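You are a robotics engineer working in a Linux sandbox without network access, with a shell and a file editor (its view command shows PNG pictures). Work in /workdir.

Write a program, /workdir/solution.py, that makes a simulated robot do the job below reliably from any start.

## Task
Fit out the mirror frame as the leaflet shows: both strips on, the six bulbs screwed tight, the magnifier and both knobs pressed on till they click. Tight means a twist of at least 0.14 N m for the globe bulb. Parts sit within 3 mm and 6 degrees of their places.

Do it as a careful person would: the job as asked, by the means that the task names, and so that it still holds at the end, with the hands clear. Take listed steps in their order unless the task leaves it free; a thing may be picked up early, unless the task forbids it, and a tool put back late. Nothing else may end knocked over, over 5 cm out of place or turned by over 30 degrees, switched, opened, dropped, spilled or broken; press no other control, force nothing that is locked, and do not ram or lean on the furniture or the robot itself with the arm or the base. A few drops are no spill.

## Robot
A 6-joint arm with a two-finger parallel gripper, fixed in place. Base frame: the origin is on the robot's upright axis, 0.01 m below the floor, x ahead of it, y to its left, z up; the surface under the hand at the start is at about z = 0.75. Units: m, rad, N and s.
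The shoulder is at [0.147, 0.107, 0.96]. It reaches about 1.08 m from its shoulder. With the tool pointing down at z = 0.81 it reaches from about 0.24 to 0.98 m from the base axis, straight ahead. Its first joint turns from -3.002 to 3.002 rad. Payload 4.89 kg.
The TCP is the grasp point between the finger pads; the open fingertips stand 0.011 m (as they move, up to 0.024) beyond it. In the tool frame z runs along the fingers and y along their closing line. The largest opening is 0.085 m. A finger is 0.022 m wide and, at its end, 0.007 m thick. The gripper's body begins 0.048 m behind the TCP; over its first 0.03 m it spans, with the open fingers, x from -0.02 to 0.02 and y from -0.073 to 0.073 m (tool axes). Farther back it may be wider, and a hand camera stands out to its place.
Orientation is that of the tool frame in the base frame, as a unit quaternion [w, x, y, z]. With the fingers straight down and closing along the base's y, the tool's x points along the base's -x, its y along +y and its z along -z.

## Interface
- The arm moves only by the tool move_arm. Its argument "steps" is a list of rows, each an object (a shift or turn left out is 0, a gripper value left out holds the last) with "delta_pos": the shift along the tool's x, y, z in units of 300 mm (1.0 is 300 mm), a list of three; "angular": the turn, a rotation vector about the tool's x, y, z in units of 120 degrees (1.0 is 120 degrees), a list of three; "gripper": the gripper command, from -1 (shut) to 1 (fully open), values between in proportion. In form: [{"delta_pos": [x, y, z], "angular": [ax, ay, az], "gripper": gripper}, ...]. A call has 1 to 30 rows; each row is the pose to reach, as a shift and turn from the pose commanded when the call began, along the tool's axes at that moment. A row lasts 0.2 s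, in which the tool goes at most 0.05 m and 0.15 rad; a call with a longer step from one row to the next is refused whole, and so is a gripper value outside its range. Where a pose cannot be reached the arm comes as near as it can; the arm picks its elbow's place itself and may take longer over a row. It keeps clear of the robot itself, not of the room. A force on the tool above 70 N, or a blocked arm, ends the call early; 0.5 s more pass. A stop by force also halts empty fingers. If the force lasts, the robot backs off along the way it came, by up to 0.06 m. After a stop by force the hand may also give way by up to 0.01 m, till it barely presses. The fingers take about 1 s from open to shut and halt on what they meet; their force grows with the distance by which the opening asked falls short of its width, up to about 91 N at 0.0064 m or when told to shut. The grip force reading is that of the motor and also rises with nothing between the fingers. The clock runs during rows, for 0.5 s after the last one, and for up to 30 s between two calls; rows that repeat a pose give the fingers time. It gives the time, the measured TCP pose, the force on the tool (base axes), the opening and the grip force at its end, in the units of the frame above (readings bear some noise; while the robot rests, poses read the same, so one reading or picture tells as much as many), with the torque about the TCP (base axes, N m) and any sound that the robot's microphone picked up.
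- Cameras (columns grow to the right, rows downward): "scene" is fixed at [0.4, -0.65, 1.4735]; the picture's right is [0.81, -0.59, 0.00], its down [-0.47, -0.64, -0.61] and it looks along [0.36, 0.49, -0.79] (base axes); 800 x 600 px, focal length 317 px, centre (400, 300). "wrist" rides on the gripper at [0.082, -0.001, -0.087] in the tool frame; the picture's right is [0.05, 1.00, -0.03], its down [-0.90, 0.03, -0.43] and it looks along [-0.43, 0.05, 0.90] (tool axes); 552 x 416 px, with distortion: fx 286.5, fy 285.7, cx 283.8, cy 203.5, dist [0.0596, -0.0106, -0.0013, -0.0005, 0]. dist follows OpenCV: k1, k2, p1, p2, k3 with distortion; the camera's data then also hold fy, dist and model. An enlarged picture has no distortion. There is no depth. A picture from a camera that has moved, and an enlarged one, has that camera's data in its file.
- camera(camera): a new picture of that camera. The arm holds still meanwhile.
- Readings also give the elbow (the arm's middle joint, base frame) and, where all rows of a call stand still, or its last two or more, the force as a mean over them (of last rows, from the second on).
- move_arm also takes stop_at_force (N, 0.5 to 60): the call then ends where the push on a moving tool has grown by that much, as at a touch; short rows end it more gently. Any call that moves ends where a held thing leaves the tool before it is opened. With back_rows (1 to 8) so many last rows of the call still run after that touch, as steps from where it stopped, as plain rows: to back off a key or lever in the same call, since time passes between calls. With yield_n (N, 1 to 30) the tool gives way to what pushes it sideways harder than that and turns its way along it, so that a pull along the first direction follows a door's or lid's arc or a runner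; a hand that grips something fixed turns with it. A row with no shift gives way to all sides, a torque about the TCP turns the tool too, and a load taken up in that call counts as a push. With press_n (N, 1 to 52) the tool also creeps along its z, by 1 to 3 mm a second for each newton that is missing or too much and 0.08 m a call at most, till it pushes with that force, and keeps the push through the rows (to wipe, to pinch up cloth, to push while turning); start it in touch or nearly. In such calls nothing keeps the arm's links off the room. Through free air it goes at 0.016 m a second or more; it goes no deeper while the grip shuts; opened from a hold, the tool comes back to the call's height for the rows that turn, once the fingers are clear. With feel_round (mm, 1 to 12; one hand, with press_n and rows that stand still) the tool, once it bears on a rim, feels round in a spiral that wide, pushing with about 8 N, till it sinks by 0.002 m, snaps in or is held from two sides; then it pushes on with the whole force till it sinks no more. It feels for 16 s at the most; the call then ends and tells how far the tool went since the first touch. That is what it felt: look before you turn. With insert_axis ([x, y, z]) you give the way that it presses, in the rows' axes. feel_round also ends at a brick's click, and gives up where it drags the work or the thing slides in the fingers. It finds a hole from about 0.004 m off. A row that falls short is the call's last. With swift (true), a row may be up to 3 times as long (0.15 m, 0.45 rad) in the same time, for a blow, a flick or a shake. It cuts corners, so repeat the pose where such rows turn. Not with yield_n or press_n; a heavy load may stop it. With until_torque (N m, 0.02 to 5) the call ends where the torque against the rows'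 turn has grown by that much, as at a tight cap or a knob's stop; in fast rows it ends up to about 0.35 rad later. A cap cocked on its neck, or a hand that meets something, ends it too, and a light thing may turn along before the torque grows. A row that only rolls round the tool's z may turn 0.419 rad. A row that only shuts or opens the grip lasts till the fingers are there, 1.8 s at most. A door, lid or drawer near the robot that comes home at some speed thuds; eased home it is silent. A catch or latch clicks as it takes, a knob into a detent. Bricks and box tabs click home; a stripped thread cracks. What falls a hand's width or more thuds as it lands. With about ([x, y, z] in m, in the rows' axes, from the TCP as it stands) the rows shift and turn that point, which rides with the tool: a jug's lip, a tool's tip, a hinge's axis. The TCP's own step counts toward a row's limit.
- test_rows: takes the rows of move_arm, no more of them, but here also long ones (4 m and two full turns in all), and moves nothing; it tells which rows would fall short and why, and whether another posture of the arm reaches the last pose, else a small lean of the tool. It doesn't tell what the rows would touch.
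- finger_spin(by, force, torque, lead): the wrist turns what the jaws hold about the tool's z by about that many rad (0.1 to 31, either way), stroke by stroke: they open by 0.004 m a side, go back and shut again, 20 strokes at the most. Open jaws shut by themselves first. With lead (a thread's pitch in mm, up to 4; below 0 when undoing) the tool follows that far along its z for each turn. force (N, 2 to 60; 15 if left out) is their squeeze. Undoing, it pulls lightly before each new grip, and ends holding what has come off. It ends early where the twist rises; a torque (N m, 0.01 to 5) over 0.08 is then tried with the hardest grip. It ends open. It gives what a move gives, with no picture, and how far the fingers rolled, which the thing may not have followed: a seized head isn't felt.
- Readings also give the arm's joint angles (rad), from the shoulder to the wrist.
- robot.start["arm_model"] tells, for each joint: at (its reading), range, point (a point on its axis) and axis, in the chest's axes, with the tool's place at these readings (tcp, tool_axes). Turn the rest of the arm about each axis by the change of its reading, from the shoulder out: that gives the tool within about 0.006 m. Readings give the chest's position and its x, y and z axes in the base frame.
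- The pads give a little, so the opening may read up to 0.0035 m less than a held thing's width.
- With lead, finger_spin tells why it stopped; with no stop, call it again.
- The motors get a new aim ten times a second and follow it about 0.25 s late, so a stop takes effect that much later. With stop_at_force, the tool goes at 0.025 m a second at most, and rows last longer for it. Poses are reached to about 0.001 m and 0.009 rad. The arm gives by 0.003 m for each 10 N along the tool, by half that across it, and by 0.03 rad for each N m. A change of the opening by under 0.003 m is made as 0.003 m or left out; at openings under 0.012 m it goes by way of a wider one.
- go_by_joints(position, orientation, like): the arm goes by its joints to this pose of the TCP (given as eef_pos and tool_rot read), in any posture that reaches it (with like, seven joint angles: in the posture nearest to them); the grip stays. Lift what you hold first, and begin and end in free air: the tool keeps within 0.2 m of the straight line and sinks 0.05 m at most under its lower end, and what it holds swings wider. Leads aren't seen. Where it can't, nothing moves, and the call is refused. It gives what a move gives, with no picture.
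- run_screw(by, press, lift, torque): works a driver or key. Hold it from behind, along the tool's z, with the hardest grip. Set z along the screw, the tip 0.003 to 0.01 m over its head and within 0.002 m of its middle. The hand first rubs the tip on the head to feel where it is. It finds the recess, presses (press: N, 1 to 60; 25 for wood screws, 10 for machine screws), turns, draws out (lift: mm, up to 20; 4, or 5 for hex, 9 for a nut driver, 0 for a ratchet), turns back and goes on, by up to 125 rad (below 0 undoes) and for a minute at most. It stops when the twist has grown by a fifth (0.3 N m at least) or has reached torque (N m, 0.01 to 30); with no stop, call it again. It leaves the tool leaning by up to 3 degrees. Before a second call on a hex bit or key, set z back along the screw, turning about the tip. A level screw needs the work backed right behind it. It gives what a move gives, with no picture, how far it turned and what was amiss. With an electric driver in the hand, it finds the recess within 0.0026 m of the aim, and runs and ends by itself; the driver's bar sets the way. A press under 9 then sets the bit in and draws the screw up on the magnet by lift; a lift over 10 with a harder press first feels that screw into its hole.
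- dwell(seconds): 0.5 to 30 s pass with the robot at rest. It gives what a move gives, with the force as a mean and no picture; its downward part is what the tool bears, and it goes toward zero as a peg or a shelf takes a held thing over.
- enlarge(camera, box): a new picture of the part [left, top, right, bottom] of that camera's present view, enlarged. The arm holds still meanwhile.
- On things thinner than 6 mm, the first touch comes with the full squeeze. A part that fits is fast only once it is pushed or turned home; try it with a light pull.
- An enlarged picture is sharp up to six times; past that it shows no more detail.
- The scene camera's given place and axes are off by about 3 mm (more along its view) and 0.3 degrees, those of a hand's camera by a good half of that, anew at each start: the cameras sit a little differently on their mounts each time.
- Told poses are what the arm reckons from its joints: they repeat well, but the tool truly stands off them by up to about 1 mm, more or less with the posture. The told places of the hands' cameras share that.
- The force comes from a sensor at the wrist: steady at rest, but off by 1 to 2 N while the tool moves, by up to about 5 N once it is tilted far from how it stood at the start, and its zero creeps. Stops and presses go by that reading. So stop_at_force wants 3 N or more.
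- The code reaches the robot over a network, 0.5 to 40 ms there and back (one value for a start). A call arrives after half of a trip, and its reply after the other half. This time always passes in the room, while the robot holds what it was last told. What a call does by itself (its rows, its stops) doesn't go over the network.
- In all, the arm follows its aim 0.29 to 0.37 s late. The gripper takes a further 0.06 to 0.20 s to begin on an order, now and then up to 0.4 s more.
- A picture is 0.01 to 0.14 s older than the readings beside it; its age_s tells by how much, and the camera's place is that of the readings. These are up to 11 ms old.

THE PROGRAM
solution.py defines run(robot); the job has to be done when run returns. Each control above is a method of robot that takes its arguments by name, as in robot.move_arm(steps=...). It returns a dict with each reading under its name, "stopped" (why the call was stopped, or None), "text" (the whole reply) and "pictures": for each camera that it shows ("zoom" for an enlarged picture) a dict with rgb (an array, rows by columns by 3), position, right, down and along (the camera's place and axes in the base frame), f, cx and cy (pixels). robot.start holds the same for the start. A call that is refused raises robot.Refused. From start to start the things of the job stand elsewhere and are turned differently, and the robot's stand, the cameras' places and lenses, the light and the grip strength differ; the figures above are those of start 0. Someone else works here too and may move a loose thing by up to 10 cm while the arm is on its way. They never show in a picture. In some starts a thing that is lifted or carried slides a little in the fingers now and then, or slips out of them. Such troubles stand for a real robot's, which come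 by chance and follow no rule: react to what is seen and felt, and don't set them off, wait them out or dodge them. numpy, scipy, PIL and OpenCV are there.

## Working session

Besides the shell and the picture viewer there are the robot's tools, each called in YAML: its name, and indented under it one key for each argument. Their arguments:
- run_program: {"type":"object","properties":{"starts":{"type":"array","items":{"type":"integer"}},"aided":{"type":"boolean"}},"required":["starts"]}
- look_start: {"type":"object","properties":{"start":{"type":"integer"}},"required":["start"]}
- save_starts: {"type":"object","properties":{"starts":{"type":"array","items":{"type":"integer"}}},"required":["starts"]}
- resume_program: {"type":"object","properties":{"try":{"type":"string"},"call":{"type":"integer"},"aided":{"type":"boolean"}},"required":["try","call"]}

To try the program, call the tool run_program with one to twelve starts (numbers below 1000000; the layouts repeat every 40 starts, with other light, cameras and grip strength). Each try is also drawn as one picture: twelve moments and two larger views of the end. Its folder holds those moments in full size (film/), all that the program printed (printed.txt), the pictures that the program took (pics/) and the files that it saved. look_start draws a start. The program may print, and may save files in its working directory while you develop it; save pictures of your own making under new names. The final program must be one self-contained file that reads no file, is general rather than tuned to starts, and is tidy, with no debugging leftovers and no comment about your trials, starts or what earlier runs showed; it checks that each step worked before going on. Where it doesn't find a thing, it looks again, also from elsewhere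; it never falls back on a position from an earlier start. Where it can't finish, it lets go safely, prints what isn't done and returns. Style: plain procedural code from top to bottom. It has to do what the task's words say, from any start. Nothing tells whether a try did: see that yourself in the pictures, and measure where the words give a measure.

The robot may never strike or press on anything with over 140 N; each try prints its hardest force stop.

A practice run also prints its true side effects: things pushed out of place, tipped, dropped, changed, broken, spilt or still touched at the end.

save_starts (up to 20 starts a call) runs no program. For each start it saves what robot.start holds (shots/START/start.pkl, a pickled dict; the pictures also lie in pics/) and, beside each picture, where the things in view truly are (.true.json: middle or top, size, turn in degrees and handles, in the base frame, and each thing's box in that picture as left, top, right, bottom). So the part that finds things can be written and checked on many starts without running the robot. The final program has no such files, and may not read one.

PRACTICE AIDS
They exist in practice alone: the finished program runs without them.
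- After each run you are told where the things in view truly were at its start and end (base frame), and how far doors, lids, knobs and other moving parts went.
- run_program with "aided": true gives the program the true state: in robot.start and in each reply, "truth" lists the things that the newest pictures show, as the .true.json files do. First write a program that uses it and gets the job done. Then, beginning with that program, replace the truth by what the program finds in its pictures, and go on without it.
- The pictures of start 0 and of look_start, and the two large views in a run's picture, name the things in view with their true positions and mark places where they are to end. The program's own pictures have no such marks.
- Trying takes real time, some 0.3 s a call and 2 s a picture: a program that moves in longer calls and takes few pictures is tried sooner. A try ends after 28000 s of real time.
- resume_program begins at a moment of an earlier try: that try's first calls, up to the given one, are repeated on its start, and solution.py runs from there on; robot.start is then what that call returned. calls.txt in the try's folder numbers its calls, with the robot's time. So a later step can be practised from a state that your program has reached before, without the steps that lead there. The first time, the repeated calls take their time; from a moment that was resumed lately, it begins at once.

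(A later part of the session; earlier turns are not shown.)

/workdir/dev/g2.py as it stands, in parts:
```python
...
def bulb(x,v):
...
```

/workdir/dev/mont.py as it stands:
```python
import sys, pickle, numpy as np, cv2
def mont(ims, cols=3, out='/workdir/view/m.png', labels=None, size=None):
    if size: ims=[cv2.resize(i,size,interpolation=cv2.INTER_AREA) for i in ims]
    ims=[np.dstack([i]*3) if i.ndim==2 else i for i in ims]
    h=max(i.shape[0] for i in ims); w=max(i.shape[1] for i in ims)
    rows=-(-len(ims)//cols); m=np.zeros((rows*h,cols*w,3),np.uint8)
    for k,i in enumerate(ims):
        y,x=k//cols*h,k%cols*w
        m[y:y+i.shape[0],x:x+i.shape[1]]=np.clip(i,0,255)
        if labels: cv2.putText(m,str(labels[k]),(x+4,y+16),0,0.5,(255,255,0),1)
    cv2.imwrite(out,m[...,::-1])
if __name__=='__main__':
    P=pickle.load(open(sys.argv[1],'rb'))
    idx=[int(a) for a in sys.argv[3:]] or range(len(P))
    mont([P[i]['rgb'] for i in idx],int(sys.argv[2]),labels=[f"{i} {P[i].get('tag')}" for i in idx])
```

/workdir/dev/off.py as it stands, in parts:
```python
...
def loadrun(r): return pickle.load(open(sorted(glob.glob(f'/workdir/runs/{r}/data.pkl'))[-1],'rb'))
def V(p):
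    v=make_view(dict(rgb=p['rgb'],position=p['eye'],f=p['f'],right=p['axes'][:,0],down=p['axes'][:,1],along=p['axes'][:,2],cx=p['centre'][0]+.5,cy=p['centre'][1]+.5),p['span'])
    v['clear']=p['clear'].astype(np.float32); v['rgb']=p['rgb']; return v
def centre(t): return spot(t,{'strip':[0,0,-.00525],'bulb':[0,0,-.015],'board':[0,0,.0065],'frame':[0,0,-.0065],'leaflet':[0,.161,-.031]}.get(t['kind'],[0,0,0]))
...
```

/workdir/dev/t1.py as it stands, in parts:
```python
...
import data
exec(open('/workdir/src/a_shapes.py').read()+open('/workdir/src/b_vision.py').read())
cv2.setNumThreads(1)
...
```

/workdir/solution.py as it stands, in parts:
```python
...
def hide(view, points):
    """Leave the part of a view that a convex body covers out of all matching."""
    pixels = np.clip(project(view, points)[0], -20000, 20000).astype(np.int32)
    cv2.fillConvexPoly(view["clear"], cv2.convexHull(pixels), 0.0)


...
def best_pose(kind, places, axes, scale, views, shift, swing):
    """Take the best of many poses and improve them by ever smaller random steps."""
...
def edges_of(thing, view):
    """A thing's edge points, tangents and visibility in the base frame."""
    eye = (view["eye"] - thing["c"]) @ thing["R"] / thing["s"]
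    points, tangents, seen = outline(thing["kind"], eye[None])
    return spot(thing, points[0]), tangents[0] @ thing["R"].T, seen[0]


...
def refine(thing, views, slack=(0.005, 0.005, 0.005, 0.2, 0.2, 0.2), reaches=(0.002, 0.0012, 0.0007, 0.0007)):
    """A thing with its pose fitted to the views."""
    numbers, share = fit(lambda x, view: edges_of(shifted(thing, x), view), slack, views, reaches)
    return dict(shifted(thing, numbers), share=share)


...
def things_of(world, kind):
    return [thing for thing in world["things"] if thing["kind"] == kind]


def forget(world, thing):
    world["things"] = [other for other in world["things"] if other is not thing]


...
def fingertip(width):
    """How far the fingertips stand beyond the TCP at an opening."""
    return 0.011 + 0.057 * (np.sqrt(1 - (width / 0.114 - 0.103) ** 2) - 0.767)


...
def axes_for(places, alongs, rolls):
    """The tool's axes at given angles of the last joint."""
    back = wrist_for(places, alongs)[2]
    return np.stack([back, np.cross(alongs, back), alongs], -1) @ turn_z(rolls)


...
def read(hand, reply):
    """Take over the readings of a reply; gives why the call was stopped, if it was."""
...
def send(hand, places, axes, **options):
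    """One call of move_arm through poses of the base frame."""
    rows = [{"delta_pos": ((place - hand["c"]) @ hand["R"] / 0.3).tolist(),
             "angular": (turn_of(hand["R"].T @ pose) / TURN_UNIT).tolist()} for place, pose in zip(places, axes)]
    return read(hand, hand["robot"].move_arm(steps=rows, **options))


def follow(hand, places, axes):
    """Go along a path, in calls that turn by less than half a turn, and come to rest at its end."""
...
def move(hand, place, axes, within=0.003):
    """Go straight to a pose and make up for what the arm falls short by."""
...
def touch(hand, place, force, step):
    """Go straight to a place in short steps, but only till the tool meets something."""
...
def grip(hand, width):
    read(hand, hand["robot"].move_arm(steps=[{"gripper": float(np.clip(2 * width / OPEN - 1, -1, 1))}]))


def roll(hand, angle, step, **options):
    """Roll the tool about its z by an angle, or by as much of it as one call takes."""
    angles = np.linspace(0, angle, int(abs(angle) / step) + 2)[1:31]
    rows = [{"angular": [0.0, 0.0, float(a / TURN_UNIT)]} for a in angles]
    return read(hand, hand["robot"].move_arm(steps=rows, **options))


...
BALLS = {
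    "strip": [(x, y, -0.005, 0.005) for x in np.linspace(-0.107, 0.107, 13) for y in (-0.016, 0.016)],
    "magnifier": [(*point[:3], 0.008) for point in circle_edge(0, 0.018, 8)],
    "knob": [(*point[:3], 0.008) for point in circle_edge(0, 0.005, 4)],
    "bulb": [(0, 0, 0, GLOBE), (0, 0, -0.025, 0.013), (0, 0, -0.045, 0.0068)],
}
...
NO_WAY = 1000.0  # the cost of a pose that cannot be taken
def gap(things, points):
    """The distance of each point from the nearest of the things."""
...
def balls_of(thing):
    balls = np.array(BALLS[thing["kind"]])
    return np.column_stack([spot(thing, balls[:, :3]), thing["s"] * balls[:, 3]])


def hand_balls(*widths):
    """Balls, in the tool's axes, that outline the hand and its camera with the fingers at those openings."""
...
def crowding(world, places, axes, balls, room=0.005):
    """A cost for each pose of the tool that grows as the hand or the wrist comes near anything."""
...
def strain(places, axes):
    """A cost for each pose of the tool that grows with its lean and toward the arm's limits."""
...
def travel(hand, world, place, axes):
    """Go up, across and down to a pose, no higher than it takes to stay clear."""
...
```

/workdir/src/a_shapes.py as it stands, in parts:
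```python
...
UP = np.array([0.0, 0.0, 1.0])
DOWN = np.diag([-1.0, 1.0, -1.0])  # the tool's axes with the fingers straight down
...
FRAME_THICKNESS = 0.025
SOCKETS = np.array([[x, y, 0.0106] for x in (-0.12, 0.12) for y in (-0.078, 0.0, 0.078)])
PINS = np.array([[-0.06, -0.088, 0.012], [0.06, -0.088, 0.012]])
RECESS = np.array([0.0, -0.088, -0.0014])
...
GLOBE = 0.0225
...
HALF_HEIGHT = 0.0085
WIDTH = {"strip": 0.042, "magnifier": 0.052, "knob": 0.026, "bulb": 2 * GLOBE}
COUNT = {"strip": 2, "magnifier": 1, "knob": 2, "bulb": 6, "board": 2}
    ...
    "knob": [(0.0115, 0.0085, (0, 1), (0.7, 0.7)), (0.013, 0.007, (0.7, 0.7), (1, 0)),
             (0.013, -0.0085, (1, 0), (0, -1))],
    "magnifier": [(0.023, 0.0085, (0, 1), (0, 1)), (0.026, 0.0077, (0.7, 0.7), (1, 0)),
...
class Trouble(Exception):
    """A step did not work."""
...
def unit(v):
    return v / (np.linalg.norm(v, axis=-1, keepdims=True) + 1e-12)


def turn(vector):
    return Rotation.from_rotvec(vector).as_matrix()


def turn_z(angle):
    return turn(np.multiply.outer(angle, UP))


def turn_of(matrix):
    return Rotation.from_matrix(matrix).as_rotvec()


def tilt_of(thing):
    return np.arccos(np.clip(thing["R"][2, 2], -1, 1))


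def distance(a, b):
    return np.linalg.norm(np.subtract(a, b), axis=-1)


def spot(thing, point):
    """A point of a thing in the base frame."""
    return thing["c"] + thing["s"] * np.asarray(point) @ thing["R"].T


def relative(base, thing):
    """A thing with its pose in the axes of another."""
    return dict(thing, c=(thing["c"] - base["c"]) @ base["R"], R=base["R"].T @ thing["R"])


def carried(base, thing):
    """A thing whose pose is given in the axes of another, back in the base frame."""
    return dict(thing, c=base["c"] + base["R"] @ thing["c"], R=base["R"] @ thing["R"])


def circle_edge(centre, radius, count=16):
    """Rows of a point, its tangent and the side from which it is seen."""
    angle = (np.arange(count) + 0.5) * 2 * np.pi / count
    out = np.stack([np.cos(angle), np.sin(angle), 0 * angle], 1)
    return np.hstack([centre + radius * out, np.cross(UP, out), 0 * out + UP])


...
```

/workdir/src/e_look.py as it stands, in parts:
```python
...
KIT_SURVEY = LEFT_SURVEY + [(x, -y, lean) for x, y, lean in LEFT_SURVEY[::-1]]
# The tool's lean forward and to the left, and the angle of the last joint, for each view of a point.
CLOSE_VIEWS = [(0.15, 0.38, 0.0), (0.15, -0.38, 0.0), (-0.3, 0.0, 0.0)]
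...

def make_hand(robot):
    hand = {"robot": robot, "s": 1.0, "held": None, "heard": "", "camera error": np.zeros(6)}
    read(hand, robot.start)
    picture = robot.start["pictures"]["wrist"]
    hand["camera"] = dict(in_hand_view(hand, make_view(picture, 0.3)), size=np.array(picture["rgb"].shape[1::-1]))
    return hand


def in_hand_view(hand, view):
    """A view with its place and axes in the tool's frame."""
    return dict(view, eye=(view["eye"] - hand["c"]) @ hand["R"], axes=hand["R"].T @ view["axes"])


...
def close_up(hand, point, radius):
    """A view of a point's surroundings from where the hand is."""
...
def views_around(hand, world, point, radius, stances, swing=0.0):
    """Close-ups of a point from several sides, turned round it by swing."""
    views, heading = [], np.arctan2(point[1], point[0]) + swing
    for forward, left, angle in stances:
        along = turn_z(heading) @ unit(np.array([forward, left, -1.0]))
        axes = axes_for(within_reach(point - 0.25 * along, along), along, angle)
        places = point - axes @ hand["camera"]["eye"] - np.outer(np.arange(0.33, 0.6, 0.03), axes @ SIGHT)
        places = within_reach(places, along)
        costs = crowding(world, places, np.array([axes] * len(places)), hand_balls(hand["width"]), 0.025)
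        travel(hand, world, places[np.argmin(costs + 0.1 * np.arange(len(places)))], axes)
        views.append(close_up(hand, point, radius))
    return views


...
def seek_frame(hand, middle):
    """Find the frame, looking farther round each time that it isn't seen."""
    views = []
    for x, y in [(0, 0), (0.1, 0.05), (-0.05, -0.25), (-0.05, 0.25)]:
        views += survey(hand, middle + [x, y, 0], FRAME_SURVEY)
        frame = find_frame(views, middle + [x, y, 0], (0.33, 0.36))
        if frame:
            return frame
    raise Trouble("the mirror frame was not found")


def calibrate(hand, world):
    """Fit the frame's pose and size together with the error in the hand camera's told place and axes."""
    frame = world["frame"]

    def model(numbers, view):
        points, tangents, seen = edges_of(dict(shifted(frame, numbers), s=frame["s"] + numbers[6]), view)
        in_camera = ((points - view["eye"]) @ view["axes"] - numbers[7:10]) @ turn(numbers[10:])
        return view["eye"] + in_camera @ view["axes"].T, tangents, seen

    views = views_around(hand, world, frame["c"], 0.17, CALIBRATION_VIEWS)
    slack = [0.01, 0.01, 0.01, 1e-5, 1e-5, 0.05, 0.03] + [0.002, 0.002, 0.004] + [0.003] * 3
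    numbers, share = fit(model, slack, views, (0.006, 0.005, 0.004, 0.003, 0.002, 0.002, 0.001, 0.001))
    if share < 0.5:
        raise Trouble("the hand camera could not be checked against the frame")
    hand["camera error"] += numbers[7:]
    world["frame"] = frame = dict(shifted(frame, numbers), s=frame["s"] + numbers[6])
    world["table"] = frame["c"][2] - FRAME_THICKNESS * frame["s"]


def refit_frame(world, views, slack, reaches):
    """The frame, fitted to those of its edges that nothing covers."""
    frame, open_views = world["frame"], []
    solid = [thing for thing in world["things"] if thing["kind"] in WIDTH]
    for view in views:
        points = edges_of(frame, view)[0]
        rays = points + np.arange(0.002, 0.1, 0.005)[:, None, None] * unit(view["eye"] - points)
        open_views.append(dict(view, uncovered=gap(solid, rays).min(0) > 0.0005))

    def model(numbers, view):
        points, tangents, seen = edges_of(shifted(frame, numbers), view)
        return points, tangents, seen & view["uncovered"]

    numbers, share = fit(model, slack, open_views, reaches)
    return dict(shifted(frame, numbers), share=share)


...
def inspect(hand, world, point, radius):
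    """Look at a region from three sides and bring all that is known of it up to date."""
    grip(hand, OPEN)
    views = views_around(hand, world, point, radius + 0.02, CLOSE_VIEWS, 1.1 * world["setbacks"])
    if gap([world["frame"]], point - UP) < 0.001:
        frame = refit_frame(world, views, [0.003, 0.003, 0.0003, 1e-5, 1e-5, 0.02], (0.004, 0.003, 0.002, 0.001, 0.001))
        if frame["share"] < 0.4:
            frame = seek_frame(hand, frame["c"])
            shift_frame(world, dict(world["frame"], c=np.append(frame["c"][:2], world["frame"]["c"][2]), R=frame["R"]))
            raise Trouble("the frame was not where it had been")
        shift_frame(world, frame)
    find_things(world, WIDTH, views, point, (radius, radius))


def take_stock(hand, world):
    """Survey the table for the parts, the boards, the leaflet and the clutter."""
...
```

```bash
cd /workdir && export OMP_NUM_THREADS=1 OPENBLAS_NUM_THREADS=1 && grep -E "^(strip|mag|knob|bulb|p50)" runs/007_start0/printed.txt | cut -c1-230; python3 - <<'E'
s=open('src/e_look.py').read()
a=s.index("# The tool's lean forward and to the left"); b=s.index("def make_hand")
s=s[:a]+'''# For each view of a point: the tool's lean forward and to the left, the last joint's angle, the distance.
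CLOSE_VIEWS = [(0.15, 0.38, 0.0, 0.33), (0.15, -0.38, 0.0, 0.33), (-0.3, 0.0, 0.0, 0.33)]
CALIBRATION_VIEWS = [(0.0, 0.0, -2.5, 0.33), (0.0, -0.45, -1.5, 0.3), (0.0, 0.0, -1.5, 0.2), (0.5, 0.0, 0.0, 0.3),
                     (0.0, 0.0, 0.0, 0.2), (0.0, 0.45, 1.5, 0.3), (0.0, 0.0, 1.5, 0.2), (0.0, 0.0, 2.5, 0.25)]


'''+s[b:]
s=s.replace("for forward, left, angle in stances","for forward, left, angle, span in stances").replace("np.arange(0.33, 0.6, 0.03)","np.arange(span, 0.6, 0.03)")
s=s.replace('''def in_hand_view(hand, view):
    """A view with its place and axes in the tool's frame."""
    return dict(view, eye=(view["eye"] - hand["c"]) @ hand["R"], axes=hand["R"].T @ view["axes"])''','''def view_in(base, view):
    """A view with its place and axes in those of a thing or of the hand."""
    return dict(view, eye=(view["eye"] - base["c"]) @ base["R"], axes=base["R"].T @ view["axes"])''').replace("in_hand_view","view_in")
s=s.replace('''        if frame:
            return frame
''','''        if frame:
            return frame, views
''').replace('''    """Find the frame, looking farther round each time that it isn't seen."""''','''    """The frame and the views of it; looks farther round each time that it isn't seen."""''')
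s=s.replace("def calibrate(hand, world):","def calibrate(hand, world, views):").replace('''    views = views_around(hand, world, frame["c"], 0.17''','''    views = views + views_around(hand, world, frame["c"], 0.17''')
s=s.replace('''            frame = seek_frame(hand, frame["c"])
''','''            frame = seek_frame(hand, frame["c"])[0]
''')
s=s.replace('''def refit_frame(world, views, slack, reaches):''','''def refit_frame(hand, world, views, slack, reaches):''').replace("refit_frame(world, views, [","refit_frame(hand, world, views, [")
s=s.replace('''    for view in views:
        points = edges_of(frame, view)[0]
''','''    for view in views:
        if hand["held"]:
            balls = balls_of(carried(hand, hand["held"]))
            hide(view, np.vstack([ball[:3] + (ball[3] + 0.005) * circle_edge(0, 1.0)[:, :3] @ view["axes"].T for ball in balls]))
        points = edges_of(frame, view)[0]
''')
open('src/e_look.py','w').write(s)
s=open('src/a_shapes.py').read()
s=s.replace('''             (0.013, -0.0085, (1, 0), (0, -1))],''','''             (0.013, -0.0085, (1, 0), (0, -1)), (0.0032, -0.0075, (0, -1), (0, -1))],''')
open('src/a_shapes.py','w').write(s)
E
cat > src/f_carry.py <<'E'
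# ---------------------------------------------------------------- taking and setting down

# Ways to hold each kind: how far the fingertips pass its origin, the tool's slant against its axis
# (above zero with the camera on the lower side), and the shift along its x. The fingers close along its y.
HOLDS = {"strip": ((0.008, 0.006), (0.0,), (0.0, -0.02, 0.02, -0.04, 0.04, -0.06, 0.06)),
         "magnifier": ((0.002, -0.001), (0.0, -0.35, 0.35), (0.0,)),
         "knob": ((0.005, 0.0015), np.arange(-2.4, 2.5, 0.2), (0.0,)),
         "bulb": ((0.015, 0.010), np.arange(0.2, 2.3, 0.1), (0.0,))}
SQUEEZE = {"strip": 0.005, "magnifier": 0.005, "knob": 0.005, "bulb": 0.004}
# How far over its fitted place a part rests before it is fastened, and how far over it it enters its seat.
RESTS = {"strip": 0.0, "magnifier": 0.0012, "knob": 0.0012, "bulb": 0.0075}
ENTERS = {"strip": 0.012, "magnifier": 0.0055, "knob": 0.012, "bulb": 0.0175}
LET_GO = 0.011  # how much wider than a part the fingers open at its seat


def width_of(thing):
    return thing["s"] * WIDTH[thing["kind"]]


def spins_of(kind):
    """The turns about its z that leave a part looking the same."""
    return turn_z(np.arange(0, 6.2, np.pi if kind == "strip" else np.pi / 12))


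def tool_pose(held, places, axes):
    """Where the tool has to be for the held thing to have those poses."""
    return places - axes @ held["R"].T @ held["c"], axes @ held["R"].T


def hold_costs(world, held, places, axes, slack):
    """What it costs to hold a thing in each of those poses, with the ways there and back."""
    places, axes = tool_pose(held, places, axes)
    backs = [places - back * axes[..., 2] for back in (0.0, 0.025, 0.05)]
    costs = np.max([strain(at, axes) for at in (places, backs[-1], places + 0.04 * UP)], axis=0)
    costs += world["setbacks"] * world["random"].uniform(0, 1, len(costs))
    balls = hand_balls(width_of(held), width_of(held) + slack)
    for at, weight in zip(backs, (1.0, 0.3, 0.3)):
        able = costs < NO_WAY
        if able.any():
            costs[able] += np.maximum(weight * (more := crowding(world, at[able], axes[able], balls)), NO_WAY * (more >= NO_WAY))
    return costs


def plan_grasp(world, thing, goals):
    """The cheapest way to take a thing so that it can be set down in one of the goals' poses."""
    others = dict(world, things=[other for other in world["things"] if other is not thing])
    (depths, *rest), best = HOLDS[thing["kind"]], {"cost": NO_WAY}
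    level = thing["R"] @ turn_z(0.0 if thing["kind"] == "strip" else np.arctan2(thing["R"][2, 1], thing["R"][2, 0]))
    poses = level @ spins_of(thing["kind"])
    for depth, slant, shift in itertools.product(depths, *rest):
        axes = turn([0, -slant, 0]) @ DOWN
        place = [shift, 0, 0] + (depth * thing["s"] - fingertip(width_of(thing))) * axes[:, 2]
        held = dict(thing, c=-place @ axes, R=axes.T)
        ending = None
        for slack, dislike in ((0.02, 0.0), (0.008, 2.0)):
            costs = hold_costs(others, held, thing["c"], poses, slack) + dislike + 4 * (depth < depths[0]) + 60 * abs(shift)
            if costs.min() < best["cost"]:
                ending = ending or (hold_costs(others, held, *goals[:2], LET_GO) + goals[2]).min(initial=NO_WAY)
                if costs.min() + ending < best["cost"]:
                    best = {"cost": costs.min() + ending, "thing": thing, "held": held, "slack": slack,
                            "axes": poses[costs.argmin()]}
    return best


def seat_goals(world, seat):
    """The poses in which a part rests in a seat, with no cost of their own."""
    kind, place = seat
    axes = world["frame"]["R"] @ turn_z(np.pi / 2) @ spins_of(kind)
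    return spot(world["frame"], [place + RESTS[kind] * UP] * len(axes)), axes, np.zeros(len(axes))


def spare_goals(world, thing):
    """Poses in which a part can be laid aside on a board, at a cost that is least where it is easy to take."""
    kind, goals = thing["kind"], []
    rests = {"strip": [(0.0, 0.0105)], "magnifier": [(0.0, HALF_HEIGHT)], "bulb": [(1.24, GLOBE)],
             "knob": [(0.0, HALF_HEIGHT), (np.pi / 2, 0.013), (-np.pi / 2, 0.013)]}[kind]
    others = [world["frame"]] + [other for other in world["things"] if other is not thing]
    for base, (tilt, height) in itertools.product(things_of(world, "board") + [world["frame"]], rests):
        x, y, heading = world["random"].uniform([-0.07, -0.09, 0], [0.03, 0.09, 2 * np.pi], (300, 3)).T
        places = spot(base, np.stack([x, y, 0 * x + height + 0.001], 1))
        axes = turn_z(heading) @ turn([0, tilt, 0])
        balls = thing["s"] * np.array(BALLS[kind])
        room = [(gap(others, places[:, None] + balls[:, :3] @ axes.transpose(0, 2, 1) + shift + 0.002 * UP) - balls[:, 3]).min(1)
                for shift in np.vstack([0 * UP] + [circle_edge(0, radius, 6)[:, :3] for radius in (0.015, 0.035)])]
        costs = NO_WAY * (room[0] < 0) + 2.0 * np.less(room, 0).sum(0) + 4 * abs(tilt) + 20 * (base["kind"] == "frame")
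        costs += 5 * (kind == "bulb") * (1 + (axes[..., 2] * unit(places * [1, 1, 0])).sum(1))
        goals += [(places[i], axes[i], costs[i]) for i in np.argsort(costs)[:12]]
    return tuple(map(np.array, zip(*goals)))


def holds_on(hand):
    """Whether something keeps the fingers from the opening that they were asked for."""
    return bool(hand["held"]) and -0.0038 < hand["width"] - width_of(hand["held"]) < 0.003 and (
        hand["width"] > width_of(hand["held"]) - SQUEEZE[hand["held"]["kind"]] + 0.001)


def pick(hand, world, plan):
    """Take a thing as planned, after a last look at it from just in front of the fingers."""
    thing, held = plan["thing"], plan["held"]
    place, axes = tool_pose(held, thing["c"], plan["axes"])
    travel(hand, world, place - 0.05 * axes[:, 2] + 0.02 * UP, axes)
    seen = refine(thing, [close_up(hand, thing["c"], 0.07)], [0.001, 0.001, 0.0005, 0.02, 0.02, 0.02])
    if seen["share"] < 0.4 or distance(seen["c"], thing["c"]) > 0.004:
        raise Trouble(f"the {thing['kind']} is not where it was")
    place = place + seen["c"] - thing["c"]
    grip(hand, width_of(thing) + plan["slack"])
    move(hand, place - 0.045 * axes[:, 2], axes, 0.001)
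    touch(hand, place, 5, 0.004)
    if distance(hand["c"], place) > 0.0025:
        move(hand, place - 0.05 * axes[:, 2], axes)
        raise Trouble(f"the fingers met something on their way to the {thing['kind']}")
    grip(hand, width_of(thing) - SQUEEZE[thing["kind"]])
    hand["held"] = dict(held, c=held["c"] + (place - hand["c"]) @ axes * [1, 0, 1])
    if not holds_on(hand):
        let_go(hand, world, plan["slack"])
        raise Trouble(f"the fingers missed the {thing['kind']}")
    forget(world, thing)
    follow(hand, hand["c"] + np.outer([0.003, 0.008, 0.015, 0.025, 0.04], UP), np.array([axes] * 5))


def let_go(hand, world, slack):
    """Open the fingers and draw them back along the tool."""
    width, hand["held"] = max(hand["width"], width_of(hand["held"])), None
    grip(hand, width + slack)
    follow(hand, hand["c"] - np.outer([0.0, 0.01, 0.03, 0.05], hand["R"][:, 2]), np.array([hand["R"]] * 4))


def check_held(hand):
    """See how the held thing sits in the fingers now."""
    held, random = hand["held"], np.random.default_rng(0)
    expected, kind = carried(hand, held), held["kind"]
    middle, radius = {"strip": (0, 0.09), "magnifier": (0, 0.042), "knob": (0, 0.028), "bulb": (-0.015, 0.052)}[kind]
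    views = [view_in(expected, close_up(hand, spot(expected, middle * UP), radius))]
    swing = np.array([0.06 if kind == "bulb" else 0.01, 0.06, 0.01 if kind == "strip" else 1e-5])
    slid = best_pose(kind, random.normal(size=(3000, 3)) * [0.005, 0.0003, 0.005],
                     turn(random.normal(size=(3000, 3)) * swing * [1, 3, 1]), held["s"], views, [0.002, 0.0002, 0.002], swing)
    same, slid = (refine(start, views, [0.001, 0.0005, 0.001, *(swing / 2)], (0.0015, 0.001, 0.0006, 0.0006))
                  for start in (dict(held, c=0 * UP, R=np.eye(3)), slid))
    found = slid if slid["share"] > same["share"] + 0.05 else same
    if found["share"] < 0.3 or not holds_on(hand):
        raise Trouble(f"the {kind} was not seen in the fingers")
    hand["held"] = carried(held, found)


def best_goal(hand, world, goals):
    costs = hold_costs(world, hand["held"], *goals[:2], LET_GO) + goals[2]
    return {"c": goals[0][costs.argmin()], "R": goals[1][costs.argmin()]}


def lay_aside(hand, world):
    """Set the held thing down on a free spot."""
    goal = best_goal(hand, world, spare_goals(world, hand["held"]))
    place, axes = tool_pose(hand["held"], goal["c"], goal["R"])
    travel(hand, world, place + 0.035 * UP, axes)
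    touch(hand, place - 0.005 * UP, 3, 0.002)
    world["things"].append(carried(hand, hand["held"]))
    let_go(hand, world, LET_GO)


def insert(hand, world, seat):
    """Carry the held part over its seat, line the two up in a picture, lower it in and let go."""
    kind, scale = seat[0], world["frame"]["s"]
    rise = scale * (ENTERS[kind] - RESTS[kind]) * UP
    goal = best_goal(hand, world, seat_goals(world, seat))
    in_frame, nudge = relative(world["frame"], goal), np.zeros(3)
    travel(hand, world, *tool_pose(hand["held"], goal["c"] + rise + 0.025 * UP, goal["R"]))
    hand["heard"] = ""
    for attempt in range(6):
        check_held(hand)
        frame = refit_frame(hand, world, [close_up(hand, goal["c"], 0.2)], [0.001, 0.001, 0.0003, 1e-5, 1e-5, 0.003],
                            (0.003, 0.002, 0.001, 0.001))
        if frame["share"] < 0.3:
            raise Trouble("the frame is not where it was")
        goal = carried(frame, in_frame)
        place, axes = tool_pose(hand["held"], goal["c"] + nudge, goal["R"])
        move(hand, place + rise + 0.004 * UP, axes, 0.0004)
        free = hand["force"]
        touch(hand, place - 0.002 * UP, 5, 0.001)
        if hand["c"][2] < place[2] + 0.4 * rise[2]:
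            world["things"].append(dict(hand["held"], **goal))
            return let_go(hand, world, LET_GO)
        push = (hand["force"] - free) * [1, 1, 0]
        nudge = nudge + 0.001 * unit(push) if np.linalg.norm(push) > 1.5 else turn_z(2.4 * attempt) @ [0.0018, 0, 0]
        move(hand, place + rise + 0.015 * UP, axes)
    raise Trouble(f"the {kind} did not go into its seat")


E
cat > src/g_job.py <<'E'
# ---------------------------------------------------------------- the job

# The seats in the leaflet's order: the kind of part and the place of its origin in the frame.
SEATS = ([("strip", np.array([x, 0.0, 0.0105])) for x in (-0.12, 0.12)]
         + [("magnifier", np.append(RECESS[:2], 0.003))]
         + [("knob", np.append(pin[:2], 0.0087)) for pin in PINS]
         + [("bulb", np.append(socket[:2], 0.047)) for socket in SOCKETS])
TIGHT = 0.2  # N m, with a margin over the 0.14 asked
FREE_TURN = 14.0  # rad for which a bulb runs easily


def loose(world, kind):
    return [thing for thing in things_of(world, kind) if "fitted" not in thing]


def missing(world):
    return sum(COUNT[kind] - len(things_of(world, kind)) for kind in WIDTH)


def sitting_in(world, seat):
    """The part that sits in a seat, if there is one."""
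    kind, place = seat
    for thing in loose(world, kind):
        there = relative(world["frame"], thing)
        miss = there["c"] - thing["s"] * place
        highest = {"strip": 0.0025, "magnifier": 0.004, "knob": 0.009, "bulb": 0.013}[kind]
        square = tilt_of(thing) < 0.03 and abs(there["R"][0, 0]) < 0.03 if kind == "strip" else tilt_of(thing) < 0.15
        if np.hypot(*miss[:2]) < (0.005 if kind == "bulb" else 0.0025) and miss[2] < highest and square:
            return thing
    return None


def lying_on(world, thing):
    """The other loose parts that are in the way of lifting a thing."""
    balls = balls_of(thing)
    return [other for kind in WIDTH for other in loose(world, kind) if other is not thing and other["c"][2] > thing["c"][2]
            and (gap([other], balls[:, :3] + 0.01 * UP) < balls[:, 3] - 0.003).any()]


def fetch(hand, world, seat):
    """Take up a part for a seat; what lies on it, or the part itself if it lies badly, is laid aside first."""
    kind, goals = seat[0], seat_goals(world, seat)
    for _ in range(4):
        if not loose(world, kind) or missing(world) > world["unseen"]:
            take_stock(hand, world)
            world["unseen"] = missing(world)
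        if not loose(world, kind):
            raise Trouble(f"no {kind} was found")
        where = min(loose(world, kind), key=lambda t: plan_grasp(world, t, goals)["cost"] + 100 * len(lying_on(world, t)))["c"]
        for radius in (0.13 if kind == "strip" else 0.09, 0.18):
            inspect(hand, world, where, radius)
            if missing(world) <= world["unseen"]:
                break
        near = sorted((t for t in loose(world, kind) if distance(t["c"], where) < radius), key=lambda t: distance(t["c"], where))
        if not near:
            continue
        in_the_way = lying_on(world, near[0])
        plan = plan_grasp(world, near[0], goals)
        if plan["cost"] < NO_WAY and not in_the_way:
            return pick(hand, world, plan)
        around = [t for k in WIDTH for t in loose(world, k) if t is not near[0] and gap(near[:1], t["c"]) < 0.07]
        plans = (plan_grasp(world, thing, spare_goals(world, thing)) for thing in in_the_way + near[:1] + around)
        plan = next((plan for plan in plans if plan["cost"] < NO_WAY), None)
        if not plan:
            break
        pick(hand, world, plan)
        lay_aside(hand, world)
    raise Trouble(f"no {kind} could be taken")


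def upright_costs(world, place, rolls, width):
    """The cost of having the tool straight down at a place, for angles of the last joint."""
    places = np.tile(place, (len(rolls), 1))
    return crowding(world, places, axes_for(places, 0 * places - UP, rolls), hand_balls(width))


def press_home(hand, world, thing, centre):
    """Press a part down with the shut fingertips till it clicks."""
    def clicked():
        return "snap" in hand["heard"] or "click" in hand["heard"]

    place = np.append(centre[:2], thing["c"][2] + thing["s"] * HALF_HEIGHT + fingertip(0.0))
    rolls = np.linspace(-2.5, 2.5, 21)
    axes = axes_for(place, -UP, rolls[np.argmin(upright_costs(world, place + 0.012 * UP, rolls, 0.0) + 0.1 * abs(rolls))])
    grip(hand, 0.0)
    travel(hand, world, place + 0.03 * UP, axes)
    move(hand, place + 0.006 * UP, axes, 0.001)
    touch(hand, place - 0.012 * UP, 4, 0.002)
    for force in (25, 40, 52, 52):
        if not clicked():
            send(hand, [hand["c"]] * 3, [hand["R"]] * 3, press_n=force)
    if not clicked():
        send(hand, hand["c"] - np.outer([0.001, 0.002, 0.003, 0.003], UP), [hand["R"]] * 4)
    move(hand, place + 0.06 * UP, axes)
    if not clicked():
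        raise Trouble(f"the {thing['kind']} did not click")


def screw_in(hand, world, bulb, centre):
    """Turn a bulb in, stroke by stroke and ever more slowly, till it takes the twist asked."""
    width, rolls = width_of(bulb), np.linspace(-2.8, 2.8, 29)
    place = np.append(centre[:2], bulb["c"][2] + 0.006)
    others = dict(world, things=[thing for thing in world["things"] if thing["kind"] != "bulb"])
    costs = upright_costs(others, place - 0.008 * UP, rolls, width + LET_GO)
    free = max(np.split(rolls, np.flatnonzero(costs > costs.min() + 0.5)), key=len)
    first, last = free[1], free[-1]
    axes = axes_for(place, -UP, first)
    grip(hand, width + LET_GO)
    travel(hand, world, place + 0.06 * UP, axes)
    move(hand, place + 0.04 * UP, axes, 0.0004)
    touch(hand, place, 5, 0.004)
    if distance(hand["c"], place) > 0.003:
        raise Trouble("the fingers met something on their way to the bulb")
    move(hand, place, axes, 0.0004)
    for _ in range(int(26 / (last - first)) + 1):
        zero = hand["twist"]
        grip(hand, width - SQUEEZE["bulb"])
        twist = 0.0
        while twist < TIGHT and hand["roll"] < last - 0.2:
            before = hand["roll"]
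            if world["turned"] < FREE_TURN - 0.3 and twist < 0.05:
                roll(hand, min(last - before, FREE_TURN - world["turned"]), 0.4, press_n=3, until_torque=0.08)
            elif twist < 0.05:
                roll(hand, last - before, 0.08, press_n=3, until_torque=0.05)
            else:
                roll(hand, last - before, 0.02, press_n=3, until_torque=max(TIGHT - twist, 0.04))
            twist = hand["twist"] - zero
            world["turned"] += hand["roll"] - before
            if hand["roll"] < before + 0.002:
                break
        grip(hand, width + LET_GO)
        if twist >= TIGHT:
            break
        roll(hand, first - hand["roll"], 0.41)
        move(hand, np.append(place[:2], hand["c"][2]), axes, 0.0006)
    sunk = place[2] - hand["c"][2]
    move(hand, place + 0.06 * UP, hand["R"])
    if twist < TIGHT or bulb["c"][2] - sunk > centre[2] + 0.003:
        raise Trouble("the bulb did not screw home")


def recover(hand, world):
    """Get the hand empty and clear after a setback, and look for what has slipped out of it."""
    lost = hand["held"] and not holds_on(hand)
    if lost:
        hand["held"] = None
    where = np.append(hand["c"][:2], world["frame"]["c"][2])
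    if not hand["held"] and hand["width"] > 0.012:
        grip(hand, hand["width"] + 0.008)
    move(hand, np.append(hand["c"][:2], max(hand["c"][2], where[2] + 0.1)), hand["R"])
    if hand["held"]:
        lay_aside(hand, world)
    if lost:
        inspect(hand, world, where, 0.16)


def fit_part(hand, world, seat):
    """Fill one seat, going on after each setback from what is then seen. Tells whether it worked."""
    kind, place = seat
    for world["setbacks"] in range(8):
        try:
            if world["setbacks"]:
                recover(hand, world)
                inspect(hand, world, spot(world["frame"], place), 0.13)
            if not sitting_in(world, seat):
                fetch(hand, world, seat)
                insert(hand, world, seat)
                world["turned"] = 0.0
                inspect(hand, world, spot(world["frame"], place), 0.13 if kind == "strip" else 0.1)
            thing, centre = sitting_in(world, seat), spot(world["frame"], place)
            if not thing:
                raise Trouble(f"the {kind} does not sit in its seat")
            if kind == "bulb":
                screw_in(hand, world, thing, centre)
            elif kind != "strip":
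                press_home(hand, world, thing, centre)
            thing.update(c=centre, fitted=True)
            return True
        except (Trouble, hand["robot"].Refused) as trouble:
            print(f"Setback: {trouble}.")
    return False


def run(robot):
    hand, undone = make_hand(robot), list(SEATS)
    try:
        frame, views = seek_frame(hand, np.array([0.62, 0.15, 0.77]))
        world = {"frame": frame, "table": frame["c"][2] - FRAME_THICKNESS, "things": [], "unseen": 0, "turned": 0.0,
                 "clutter": (np.zeros(2), np.ones((1, 1))), "setbacks": 0, "random": np.random.default_rng(0)}
        calibrate(hand, world, views)
        while undone and fit_part(hand, world, undone[0]):
            undone.pop(0)
        recover(hand, world)
        move(hand, np.append(hand["c"][:2], world["table"] + 0.3), hand["R"])
    except (Trouble, robot.Refused) as trouble:
        print(f"Stopped: {trouble}.")
    print("Not fitted: " + ", ".join(kind for kind, _ in undone) + "." if undone else "The mirror is fitted out.")
E
cat > dev/log.py <<'E'


# ======== dev logging
import pickle,time,traceback
np.set_printoptions(precision=1,suppress=True,linewidth=170)
PICS=[]; TRUTH=[]; EV=[]; G={"n":0,"t0":time.time()}
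_mv=make_view
def make_view(p,span):
    v=_mv(p,span); v["rgb"]=p["rgb"]; v["span"]=span; return v
_ph=photograph
def photograph(hand,box,span):
    v=_ph(hand,box,span); PICS.append({k:v[k] for k in("rgb","span","eye","axes","f","centre")}|{"clear":v["clear"]>0,"truth":G.get("truth"),"hand":{k:hand[k] for k in("c","R","s","width","held")},"call":G["n"]}); return v
class Spy:
    def __init__(s,r): s.r=r; s.start=r.start; s.Refused=r.Refused
    def __getattr__(s,n):
        def f(**k):
            o=getattr(s.r,n)(**k); G["n"]+=1; G["truth"]=o.get("truth")
            if "eef_pos" in o: G["r"]=o
            if o.get("heard"): L("  heard",o["heard"])
            if not G.get("picked"):
              for t in o.get("truth") or []:
                if not any(q["name"]==t["name"] and distance(q["centre"],t["centre"])<.01 for q in TRUTH): TRUTH.append(t)
            return o
        return f
LOG=open("log.txt","w")
def L(*a): _print(f"[{G['n']} p{len(PICS)} {time.time()-G['t0']:.0f}s]",*a,file=LOG,flush=True)
_print=print
def print(*a): _print(G["n"],*a); L("!!",*a)
def state(hand,world): return ({k:v for k,v in hand.items() if k not in("robot","camera")},dict(world,things=[dict(t) for t in world["things"]]))
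def wrap(name,after,before=None):
    f=globals()[name]
    def g(*a,**k):
        b=before(*a,**k) if before else None
        if name in("inspect","take_stock","pick","insert","check_held","refit_frame","calibrate","fit_part"):
            if name!="check_held": G["world"]=a[1]
            EV.append((name,len(PICS),G["n"],*state(a[0],G["world"]),a[2:] if name in("inspect","pick","insert","fit_part") else None))
        r=f(*a,**k); after(r,b,*a,**k); return r
    globals()[name]=g
def th(t): return f"{t['kind'][:2]}({t['c'][0]:.3f},{t['c'][1]:.3f},{t['c'][2]:.4f} t{np.degrees(tilt_of(t)):.0f} {t.get('share',0):.2f})"
wrap("calibrate",lambda r,b,h,w,v:L("calib",h["camera error"]*1000,f"s {w['frame']['s']:.4f}",th(w["frame"])))
wrap("take_stock",lambda r,b,h,w:L("stock missing",missing(w),*map(th,w["things"])))
wrap("inspect",lambda r,b,h,w,p,rad:L("inspect missing",missing(w),"frame d",(w["frame"]["c"]-b["c"])*1000,f"{turn_of(w['frame']['R']@b['R'].T)[2]*1000:.1f} {w['frame']['share']:.2f}",*[th(t)+str((t["c"]-p)*1000) for t in w["things"] if distance(t["c"],p)<.02]),lambda h,w,p,r:w["frame"])
def _bp(h,w,p):
    G["picked"]=1; a=p["axes"]@p["held"]["R"].T
    L("pick",th(p["thing"]),f"cost {p['cost']:.1f} slack {p['slack']} lean {np.degrees(np.arccos(-a[2,2])):.0f} slant {np.degrees(np.arctan2(-p['held']['R'][0,2],-p['held']['R'][2,2])):.0f}",p["held"]["c"]*1000)
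wrap("pick",lambda r,b,h,w,p:L(f"  picked w {(h['width']-width_of(p['held']))*1000:.1f} F {G['r']['gripper_force']}"),_bp)
wrap("check_held",lambda r,b,h:L("  held d",(h["held"]["c"]-b["c"])*1000,np.degrees(turn_of(b["R"].T@h["held"]["R"])),f"{h['held']['share']:.2f}"),lambda h:h["held"])
wrap("refit_frame",lambda r,b,h,w,*a:h["held"] and L("  frame d",(r["c"]-w["frame"]["c"])*1000,f"{turn_of(r['R']@w['frame']['R'].T)[2]*1000:.1f} {r['share']:.2f}"))
wrap("touch",lambda r,b,h,p,*a:L("  touch left",(h["c"]-p)*1000,"dF",h["force"]-b),lambda h,*a:h["force"])
wrap("roll",lambda r,b,h,a,s,**k:k and L(f"  roll {a:.2f}/{s} got {h['roll']-b:.2f} T {h['twist']:.3f} z {h['c'][2]:.4f} F",h["force"],(r or "")[:30]),lambda h,*a,**k:h["roll"])
wrap("insert",lambda r,b,h,*a:L(f"  inserted lean {np.degrees(np.arccos(-h['R'][2,2])):.0f}"))
wrap("lay_aside",lambda r,b,h,w:print("laid aside",th(w["things"][-1])))
wrap("screw_in",lambda r,b,h,w,*a:L(f"  screwed {w['turned']:.1f}"))
wrap("fit_part",lambda r,b,h,w,s:L("== fitted",s[0],r))
_run=run
def run(robot):
    try: _run(Spy(robot))
    except Exception: print(traceback.format_exc()[-700:])
    for p in PICS: p["clear"]=np.packbits(p["clear"])
    pickle.dump(dict(pics=PICS,truth=TRUTH,ev=EV),open("data.pkl","wb")); _print(f"real {time.time()-G['t0']:.0f}s")
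E
cat > dev/build.sh <<'E'
cd /workdir; if [ "$1" = final ]; then cat src/*.py > solution.py; else cat src/*.py dev/log.py $1 > solution.py; fi
E
sed -i "s/v\['clear'\]=p\['clear'\].astype(np.float32)/v['clear']=(p['clear'] if p['clear'].ndim==2 else np.unpackbits(p['clear'])[:v['clear'].size].reshape(v['clear'].shape)).astype(np.float32)/" dev/off.py
sh dev/build.sh; python3 - <<'E'
exec(open('dev/off.py').read())
D=loadrun('012_start13'); w=D['world']; w['random']=np.random.default_rng(0)
for t in w['things']:
    if t['kind'] in WIDTH:
        seat=[s for s in SEATS if s[0]==t['kind']][0]; t0=time.time(); p=plan_grasp(w,t,seat_goals(w,seat)); t1=time.time(); q=plan_grasp(w,t,spare_goals(w,t))
        if p['cost']<NO_WAY:
            a=p["axes"]@p["held"]["R"].T
            print(t['kind'],f"cost {p['cost']:.1f} slack {p['slack']} lean {np.degrees(np.arccos(-a[2,2])):.0f} slant {np.degrees(np.arctan2(-p['held']['R'][0,2],-p['held']['R'][2,2])):.0f}",p["held"]["c"]*1000,end=' ')
        print(len(lying_on(w,t)),f"spare {q['cost']:.1f} t {t1-t0:.1f} {time.time()-t1:.1f}")
E
```

```text
strip t: 32.7|eef_pos: [0.711, -0.0887, 0.7802]|ft_force: [0.1, 0.4, 0.4]|mean force: [-0.09, 0.2, 0.47]|ft_torque: [-0.04, 0.11, -0.01]|width: 0.0432|force: 52.7 | stopped: None
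mag t: 52.6|eef_pos: [0.6495, -0.1517, 0.7853]|ft_force: [0.2, -0.2, 1.8]|mean force: [0.07, -0.4, 1.33]|ft_torque: [-0.02, 0.03, 0.01]|width: 0.0532|force: 52.3 | stopped: None
p50 t: 75.3|eef_pos: [0.6323, 0.1621, 0.8115]|ft_force: [-12.4, -1.0, 48.0]|mean force: [-12.15, -0.68, 45.68]|ft_torque: [0.02, 0.3, -0.02]|width: 0.0|force: 81.1|heard: snap | stopped: None
knob t: 88.5|eef_pos: [0.5127, -0.2392, 0.7799]|ft_force: [-0.1, -0.5, 0.5]|mean force: [0.01, 0.08, 0.62]|ft_torque: [0.07, -0.04, 0.0]|width: 0.0264|force: 42.9 | stopped: None
p50 t: 110.8|eef_pos: [0.6421, 0.2222, 0.8187]|ft_force: [-12.6, -2.5, 49.1]|mean force: [-11.88, -2.42, 46.2]|ft_torque: [-0.05, 0.42, 0.03]|width: 0.0|force: 81.2|heard: snap | stopped: None
bulb t: 122.9|eef_pos: [0.8044, 0.445, 0.8129]|ft_force: [-0.2, -0.5, 0.7]|mean force: [-0.16, -0.45, 0.58]|ft_torque: [0.06, -0.02, -0.01]|width: 0.0452|force: 22.8 | stopped: None
0 spare 11.1 t 0.1 0.4
knob cost 0.1 slack 0.02 lean 2 slant 0 [-0.     0.    18.572] 0 spare 0.2 t 0.3 0.6
bulb cost 17.4 slack 0.02 lean 39 slant 34 [ 0.     0.    11.137] 0 spare 15.1 t 0.2 0.4
0 spare 14.5 t 0.2 0.3
bulb cost 5.7 slack 0.02 lean 39 slant 29 [ 0.     0.    11.137] 0 spare 16.6 t 0.4 0.5
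strip cost 5.0 slack 0.02 lean 1 slant -0 [ 0.     0.    15.771] 0 spare 5.0 t 0.1 0.4
strip cost 4.4 slack 0.02 lean 0 slant -0 [ 0.     0.    15.771] 0 spare 4.3 t 0.1 0.4
bulb cost 1.7 slack 0.02 lean 23 slant 46 [0.    0.    5.942] 0 spare 7.8 t 0.3 0.6
bulb cost 0.2 slack 0.02 lean 11 slant 11 [-0.     0.     5.942] 0 spare 16.4 t 0.3 0.6
bulb cost 2.2 slack 0.02 lean 18 slant 52 [-0.     0.     5.942] 0 spare 11.5 t 0.4 0.6
magnifier cost 2.3 slack 0.02 lean 1 slant -0 [ 0.     0.    18.137] 0 spare 6.0 t 0.1 0.2
```

run_program:
  starts: [0,13]
  aided: true

```text
start 0: the program ran to its end; ended at 1922 s after 1773 calls; force stops 0; side effects: beaker tipped; beaker was pushed out of place; glam board left was pushed out of place; picture: runs/013_start0/film.png
truly, at the start (base frame, m): mirror frame middle [0.721, 0.148, 0.769], turned -100.0 degrees; socket strip middle [0.671, 0.373, 0.761], turned 77.0 degrees; socket strip middle [0.711, -0.088, 0.761], turned 89.0 degrees; globe bulb middle [0.551, 0.456, 0.771], turned -102.0 degrees; globe bulb middle [0.712, 0.472, 0.774], turned 155.0 degrees; globe bulb middle [0.804, 0.445, 0.794], turned 36.0 degrees; globe bulb middle [0.592, -0.262, 0.769], turned 31.0 degrees; globe bulb middle [0.7, -0.314, 0.768], turned 150.0 degrees; globe bulb middle [0.823, -0.181, 0.772], turned 96.0 degrees; dimmer knob middle [0.513, -0.24, 0.758], turned -128.0 degrees; magnifier middle [0.649, -0.152, 0.764], turned -12.0 degrees; bulb board middle [0.689, -0.147, 0.762], turned -102.0 degrees
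truly, at the end (base frame, m): mirror frame middle [0.787, 0.234, 0.769], turned 23.0 degrees; socket strip middle [0.674, 0.187, 0.782], turned 23.0 degrees; socket strip middle [0.901, 0.281, 0.782], turned -157.0 degrees; globe bulb middle [0.529, 0.48, 0.772], turned -72.0 degrees; globe bulb middle [0.568, 0.572, 0.774], turned 127.0 degrees; globe bulb middle [0.704, 0.112, 0.809], turned 57.0 degrees; dimmer knob middle [0.879, 0.174, 0.785], turned -67.0 degrees; globe bulb middle [0.592, -0.262, 0.769], turned 31.0 degrees; globe bulb middle [0.7, -0.314, 0.768], turned 150.0 degrees; globe bulb middle [0.823, -0.181, 0.772], turned 96.0 degrees; dimmer knob middle [0.765, 0.127, 0.785], turned 174.0 degrees; magnifier middle [0.822, 0.15, 0.779], turned 152.0 degrees; bulb board middle [0.689, -0.147, 0.762], turned -102.0 degrees; mirror leaflet middle [1.089, 0.091, 0.882], turned -90.0 degrees
657 Setback: the bulb did not screw home.
687 Setback: the frame was not where it had been.
961 Setback: the bulb did not screw home.
991 Setback: the frame was not where it had been.
1328 Setback: the bulb did not screw home.
1358 Setback: the frame was not where it had been.
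1561 Setback: the bulb did not screw home.
1771 Setback: the bulb did not screw home.
1773 Not fitted: bulb, bulb, bulb, bulb, bulb, bulb.
real 4580s

start 13: the program ran to its end; ended at 1424 s after 1148 calls; force stops 0; side effects: the hand isn't clear of glam bulb5; picture: runs/013_start13/film.png
truly, at the start (base frame, m): mirror frame middle [0.508, 0.301, 0.751], turned 177.0 degrees; socket strip middle [0.438, 0.517, 0.744], turned -110.0 degrees; socket strip middle [0.478, 0.061, 0.744], turned 113.0 degrees; globe bulb middle [0.364, 0.649, 0.756], turned 166.0 degrees; globe bulb middle [0.497, 0.63, 0.756], turned 36.0 degrees; globe bulb middle [0.574, 0.57, 0.757], turned -93.0 degrees; dimmer knob middle [0.603, 0.732, 0.745], turned 131.0 degrees; globe bulb middle [0.491, -0.033, 0.756], turned 13.0 degrees; globe bulb middle [0.719, -0.065, 0.751], turned 47.0 degrees; globe bulb middle [0.614, -0.052, 0.78], turned -155.0 degrees; dimmer knob middle [0.625, 0.041, 0.747], turned 94.0 degrees; magnifier middle [0.555, -0.013, 0.747], turned 161.0 degrees; bulb board middle [0.512, -0.004, 0.745], turned -73.0 degrees; mirror leaflet middle [0.864, 0.283, 0.865], turned -82.0 degrees
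truly, at the end (base frame, m): mirror frame middle [0.631, 0.32, 0.751], turned 179.0 degrees; socket strip middle [0.505, 0.322, 0.765], turned 179.0 degrees; socket strip middle [0.758, 0.319, 0.765], turned -1.0 degrees; globe bulb middle [0.364, 0.649, 0.756], turned 166.0 degrees; globe bulb middle [0.497, 0.63, 0.756], turned 36.0 degrees; globe bulb middle [0.574, 0.57, 0.757], turned -93.0 degrees; dimmer knob middle [0.57, 0.413, 0.768], turned 86.0 degrees; globe bulb middle [0.485, -0.047, 0.757], turned 14.0 degrees; globe bulb middle [0.719, -0.065, 0.751], turned 47.0 degrees; globe bulb middle [0.758, 0.401, 0.793], turned 129.0 degrees; dimmer knob middle [0.695, 0.412, 0.768], turned 94.0 degrees; magnifier middle [0.632, 0.412, 0.763], turned 71.0 degrees; mirror leaflet middle [0.893, 0.281, 0.865], turned -88.0 degrees; bulb board middle [0.487, 0.607, 0.745], turned -93.0 degrees
213 Setback: the fingers missed the knob.
274 Setback: the knob is not where it was.
302 laid aside kn(0.499,0.541,0.7495 t90 0.69)
583 Setback: the bulb did not screw home.
613 Setback: the frame was not where it had been.
1102 Setback: the bulb did not screw home.
1132 Setback: the frame was not where it had been.
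solution.py:1191: RuntimeWarning: divide by zero encountered in scalar divide
  for _ in range(int(26 / (last - first)) + 1):
1148 30, in run
    try: _run(Spy(robot))
         ~~~~^^^^^^^^^^^^
  File "solution.py", line 1267, in run
    while undone and fit_part(hand, world, undone[0]):
                     ~~~~~~~~^^^^^^^^^^^^^^^^^^^^^^^^
  File "solution.py", line 1310, in g
    r=f(*a,**k); after(r,b,*a,**k); return r
  File "solution.py", line 1250, in fit_part
    screw_in(hand, world, thing, centre)
    ~~~~~~~~^^^^^^^^^^^^^^^^^^^^^^^^^^^^
  File "solution.py", line 1310, in g
    r=f(*a,**k); after(r,b,*a,**k); return r
  File "solution.py", line 1191, in screw_in
    for _ in range(int(26 / (last - first)) + 1):
                   ~~~^^^^^^^^^^^^^^^^^^^^^
OverflowError: cannot convert float infinity to integer

real 2979s
```

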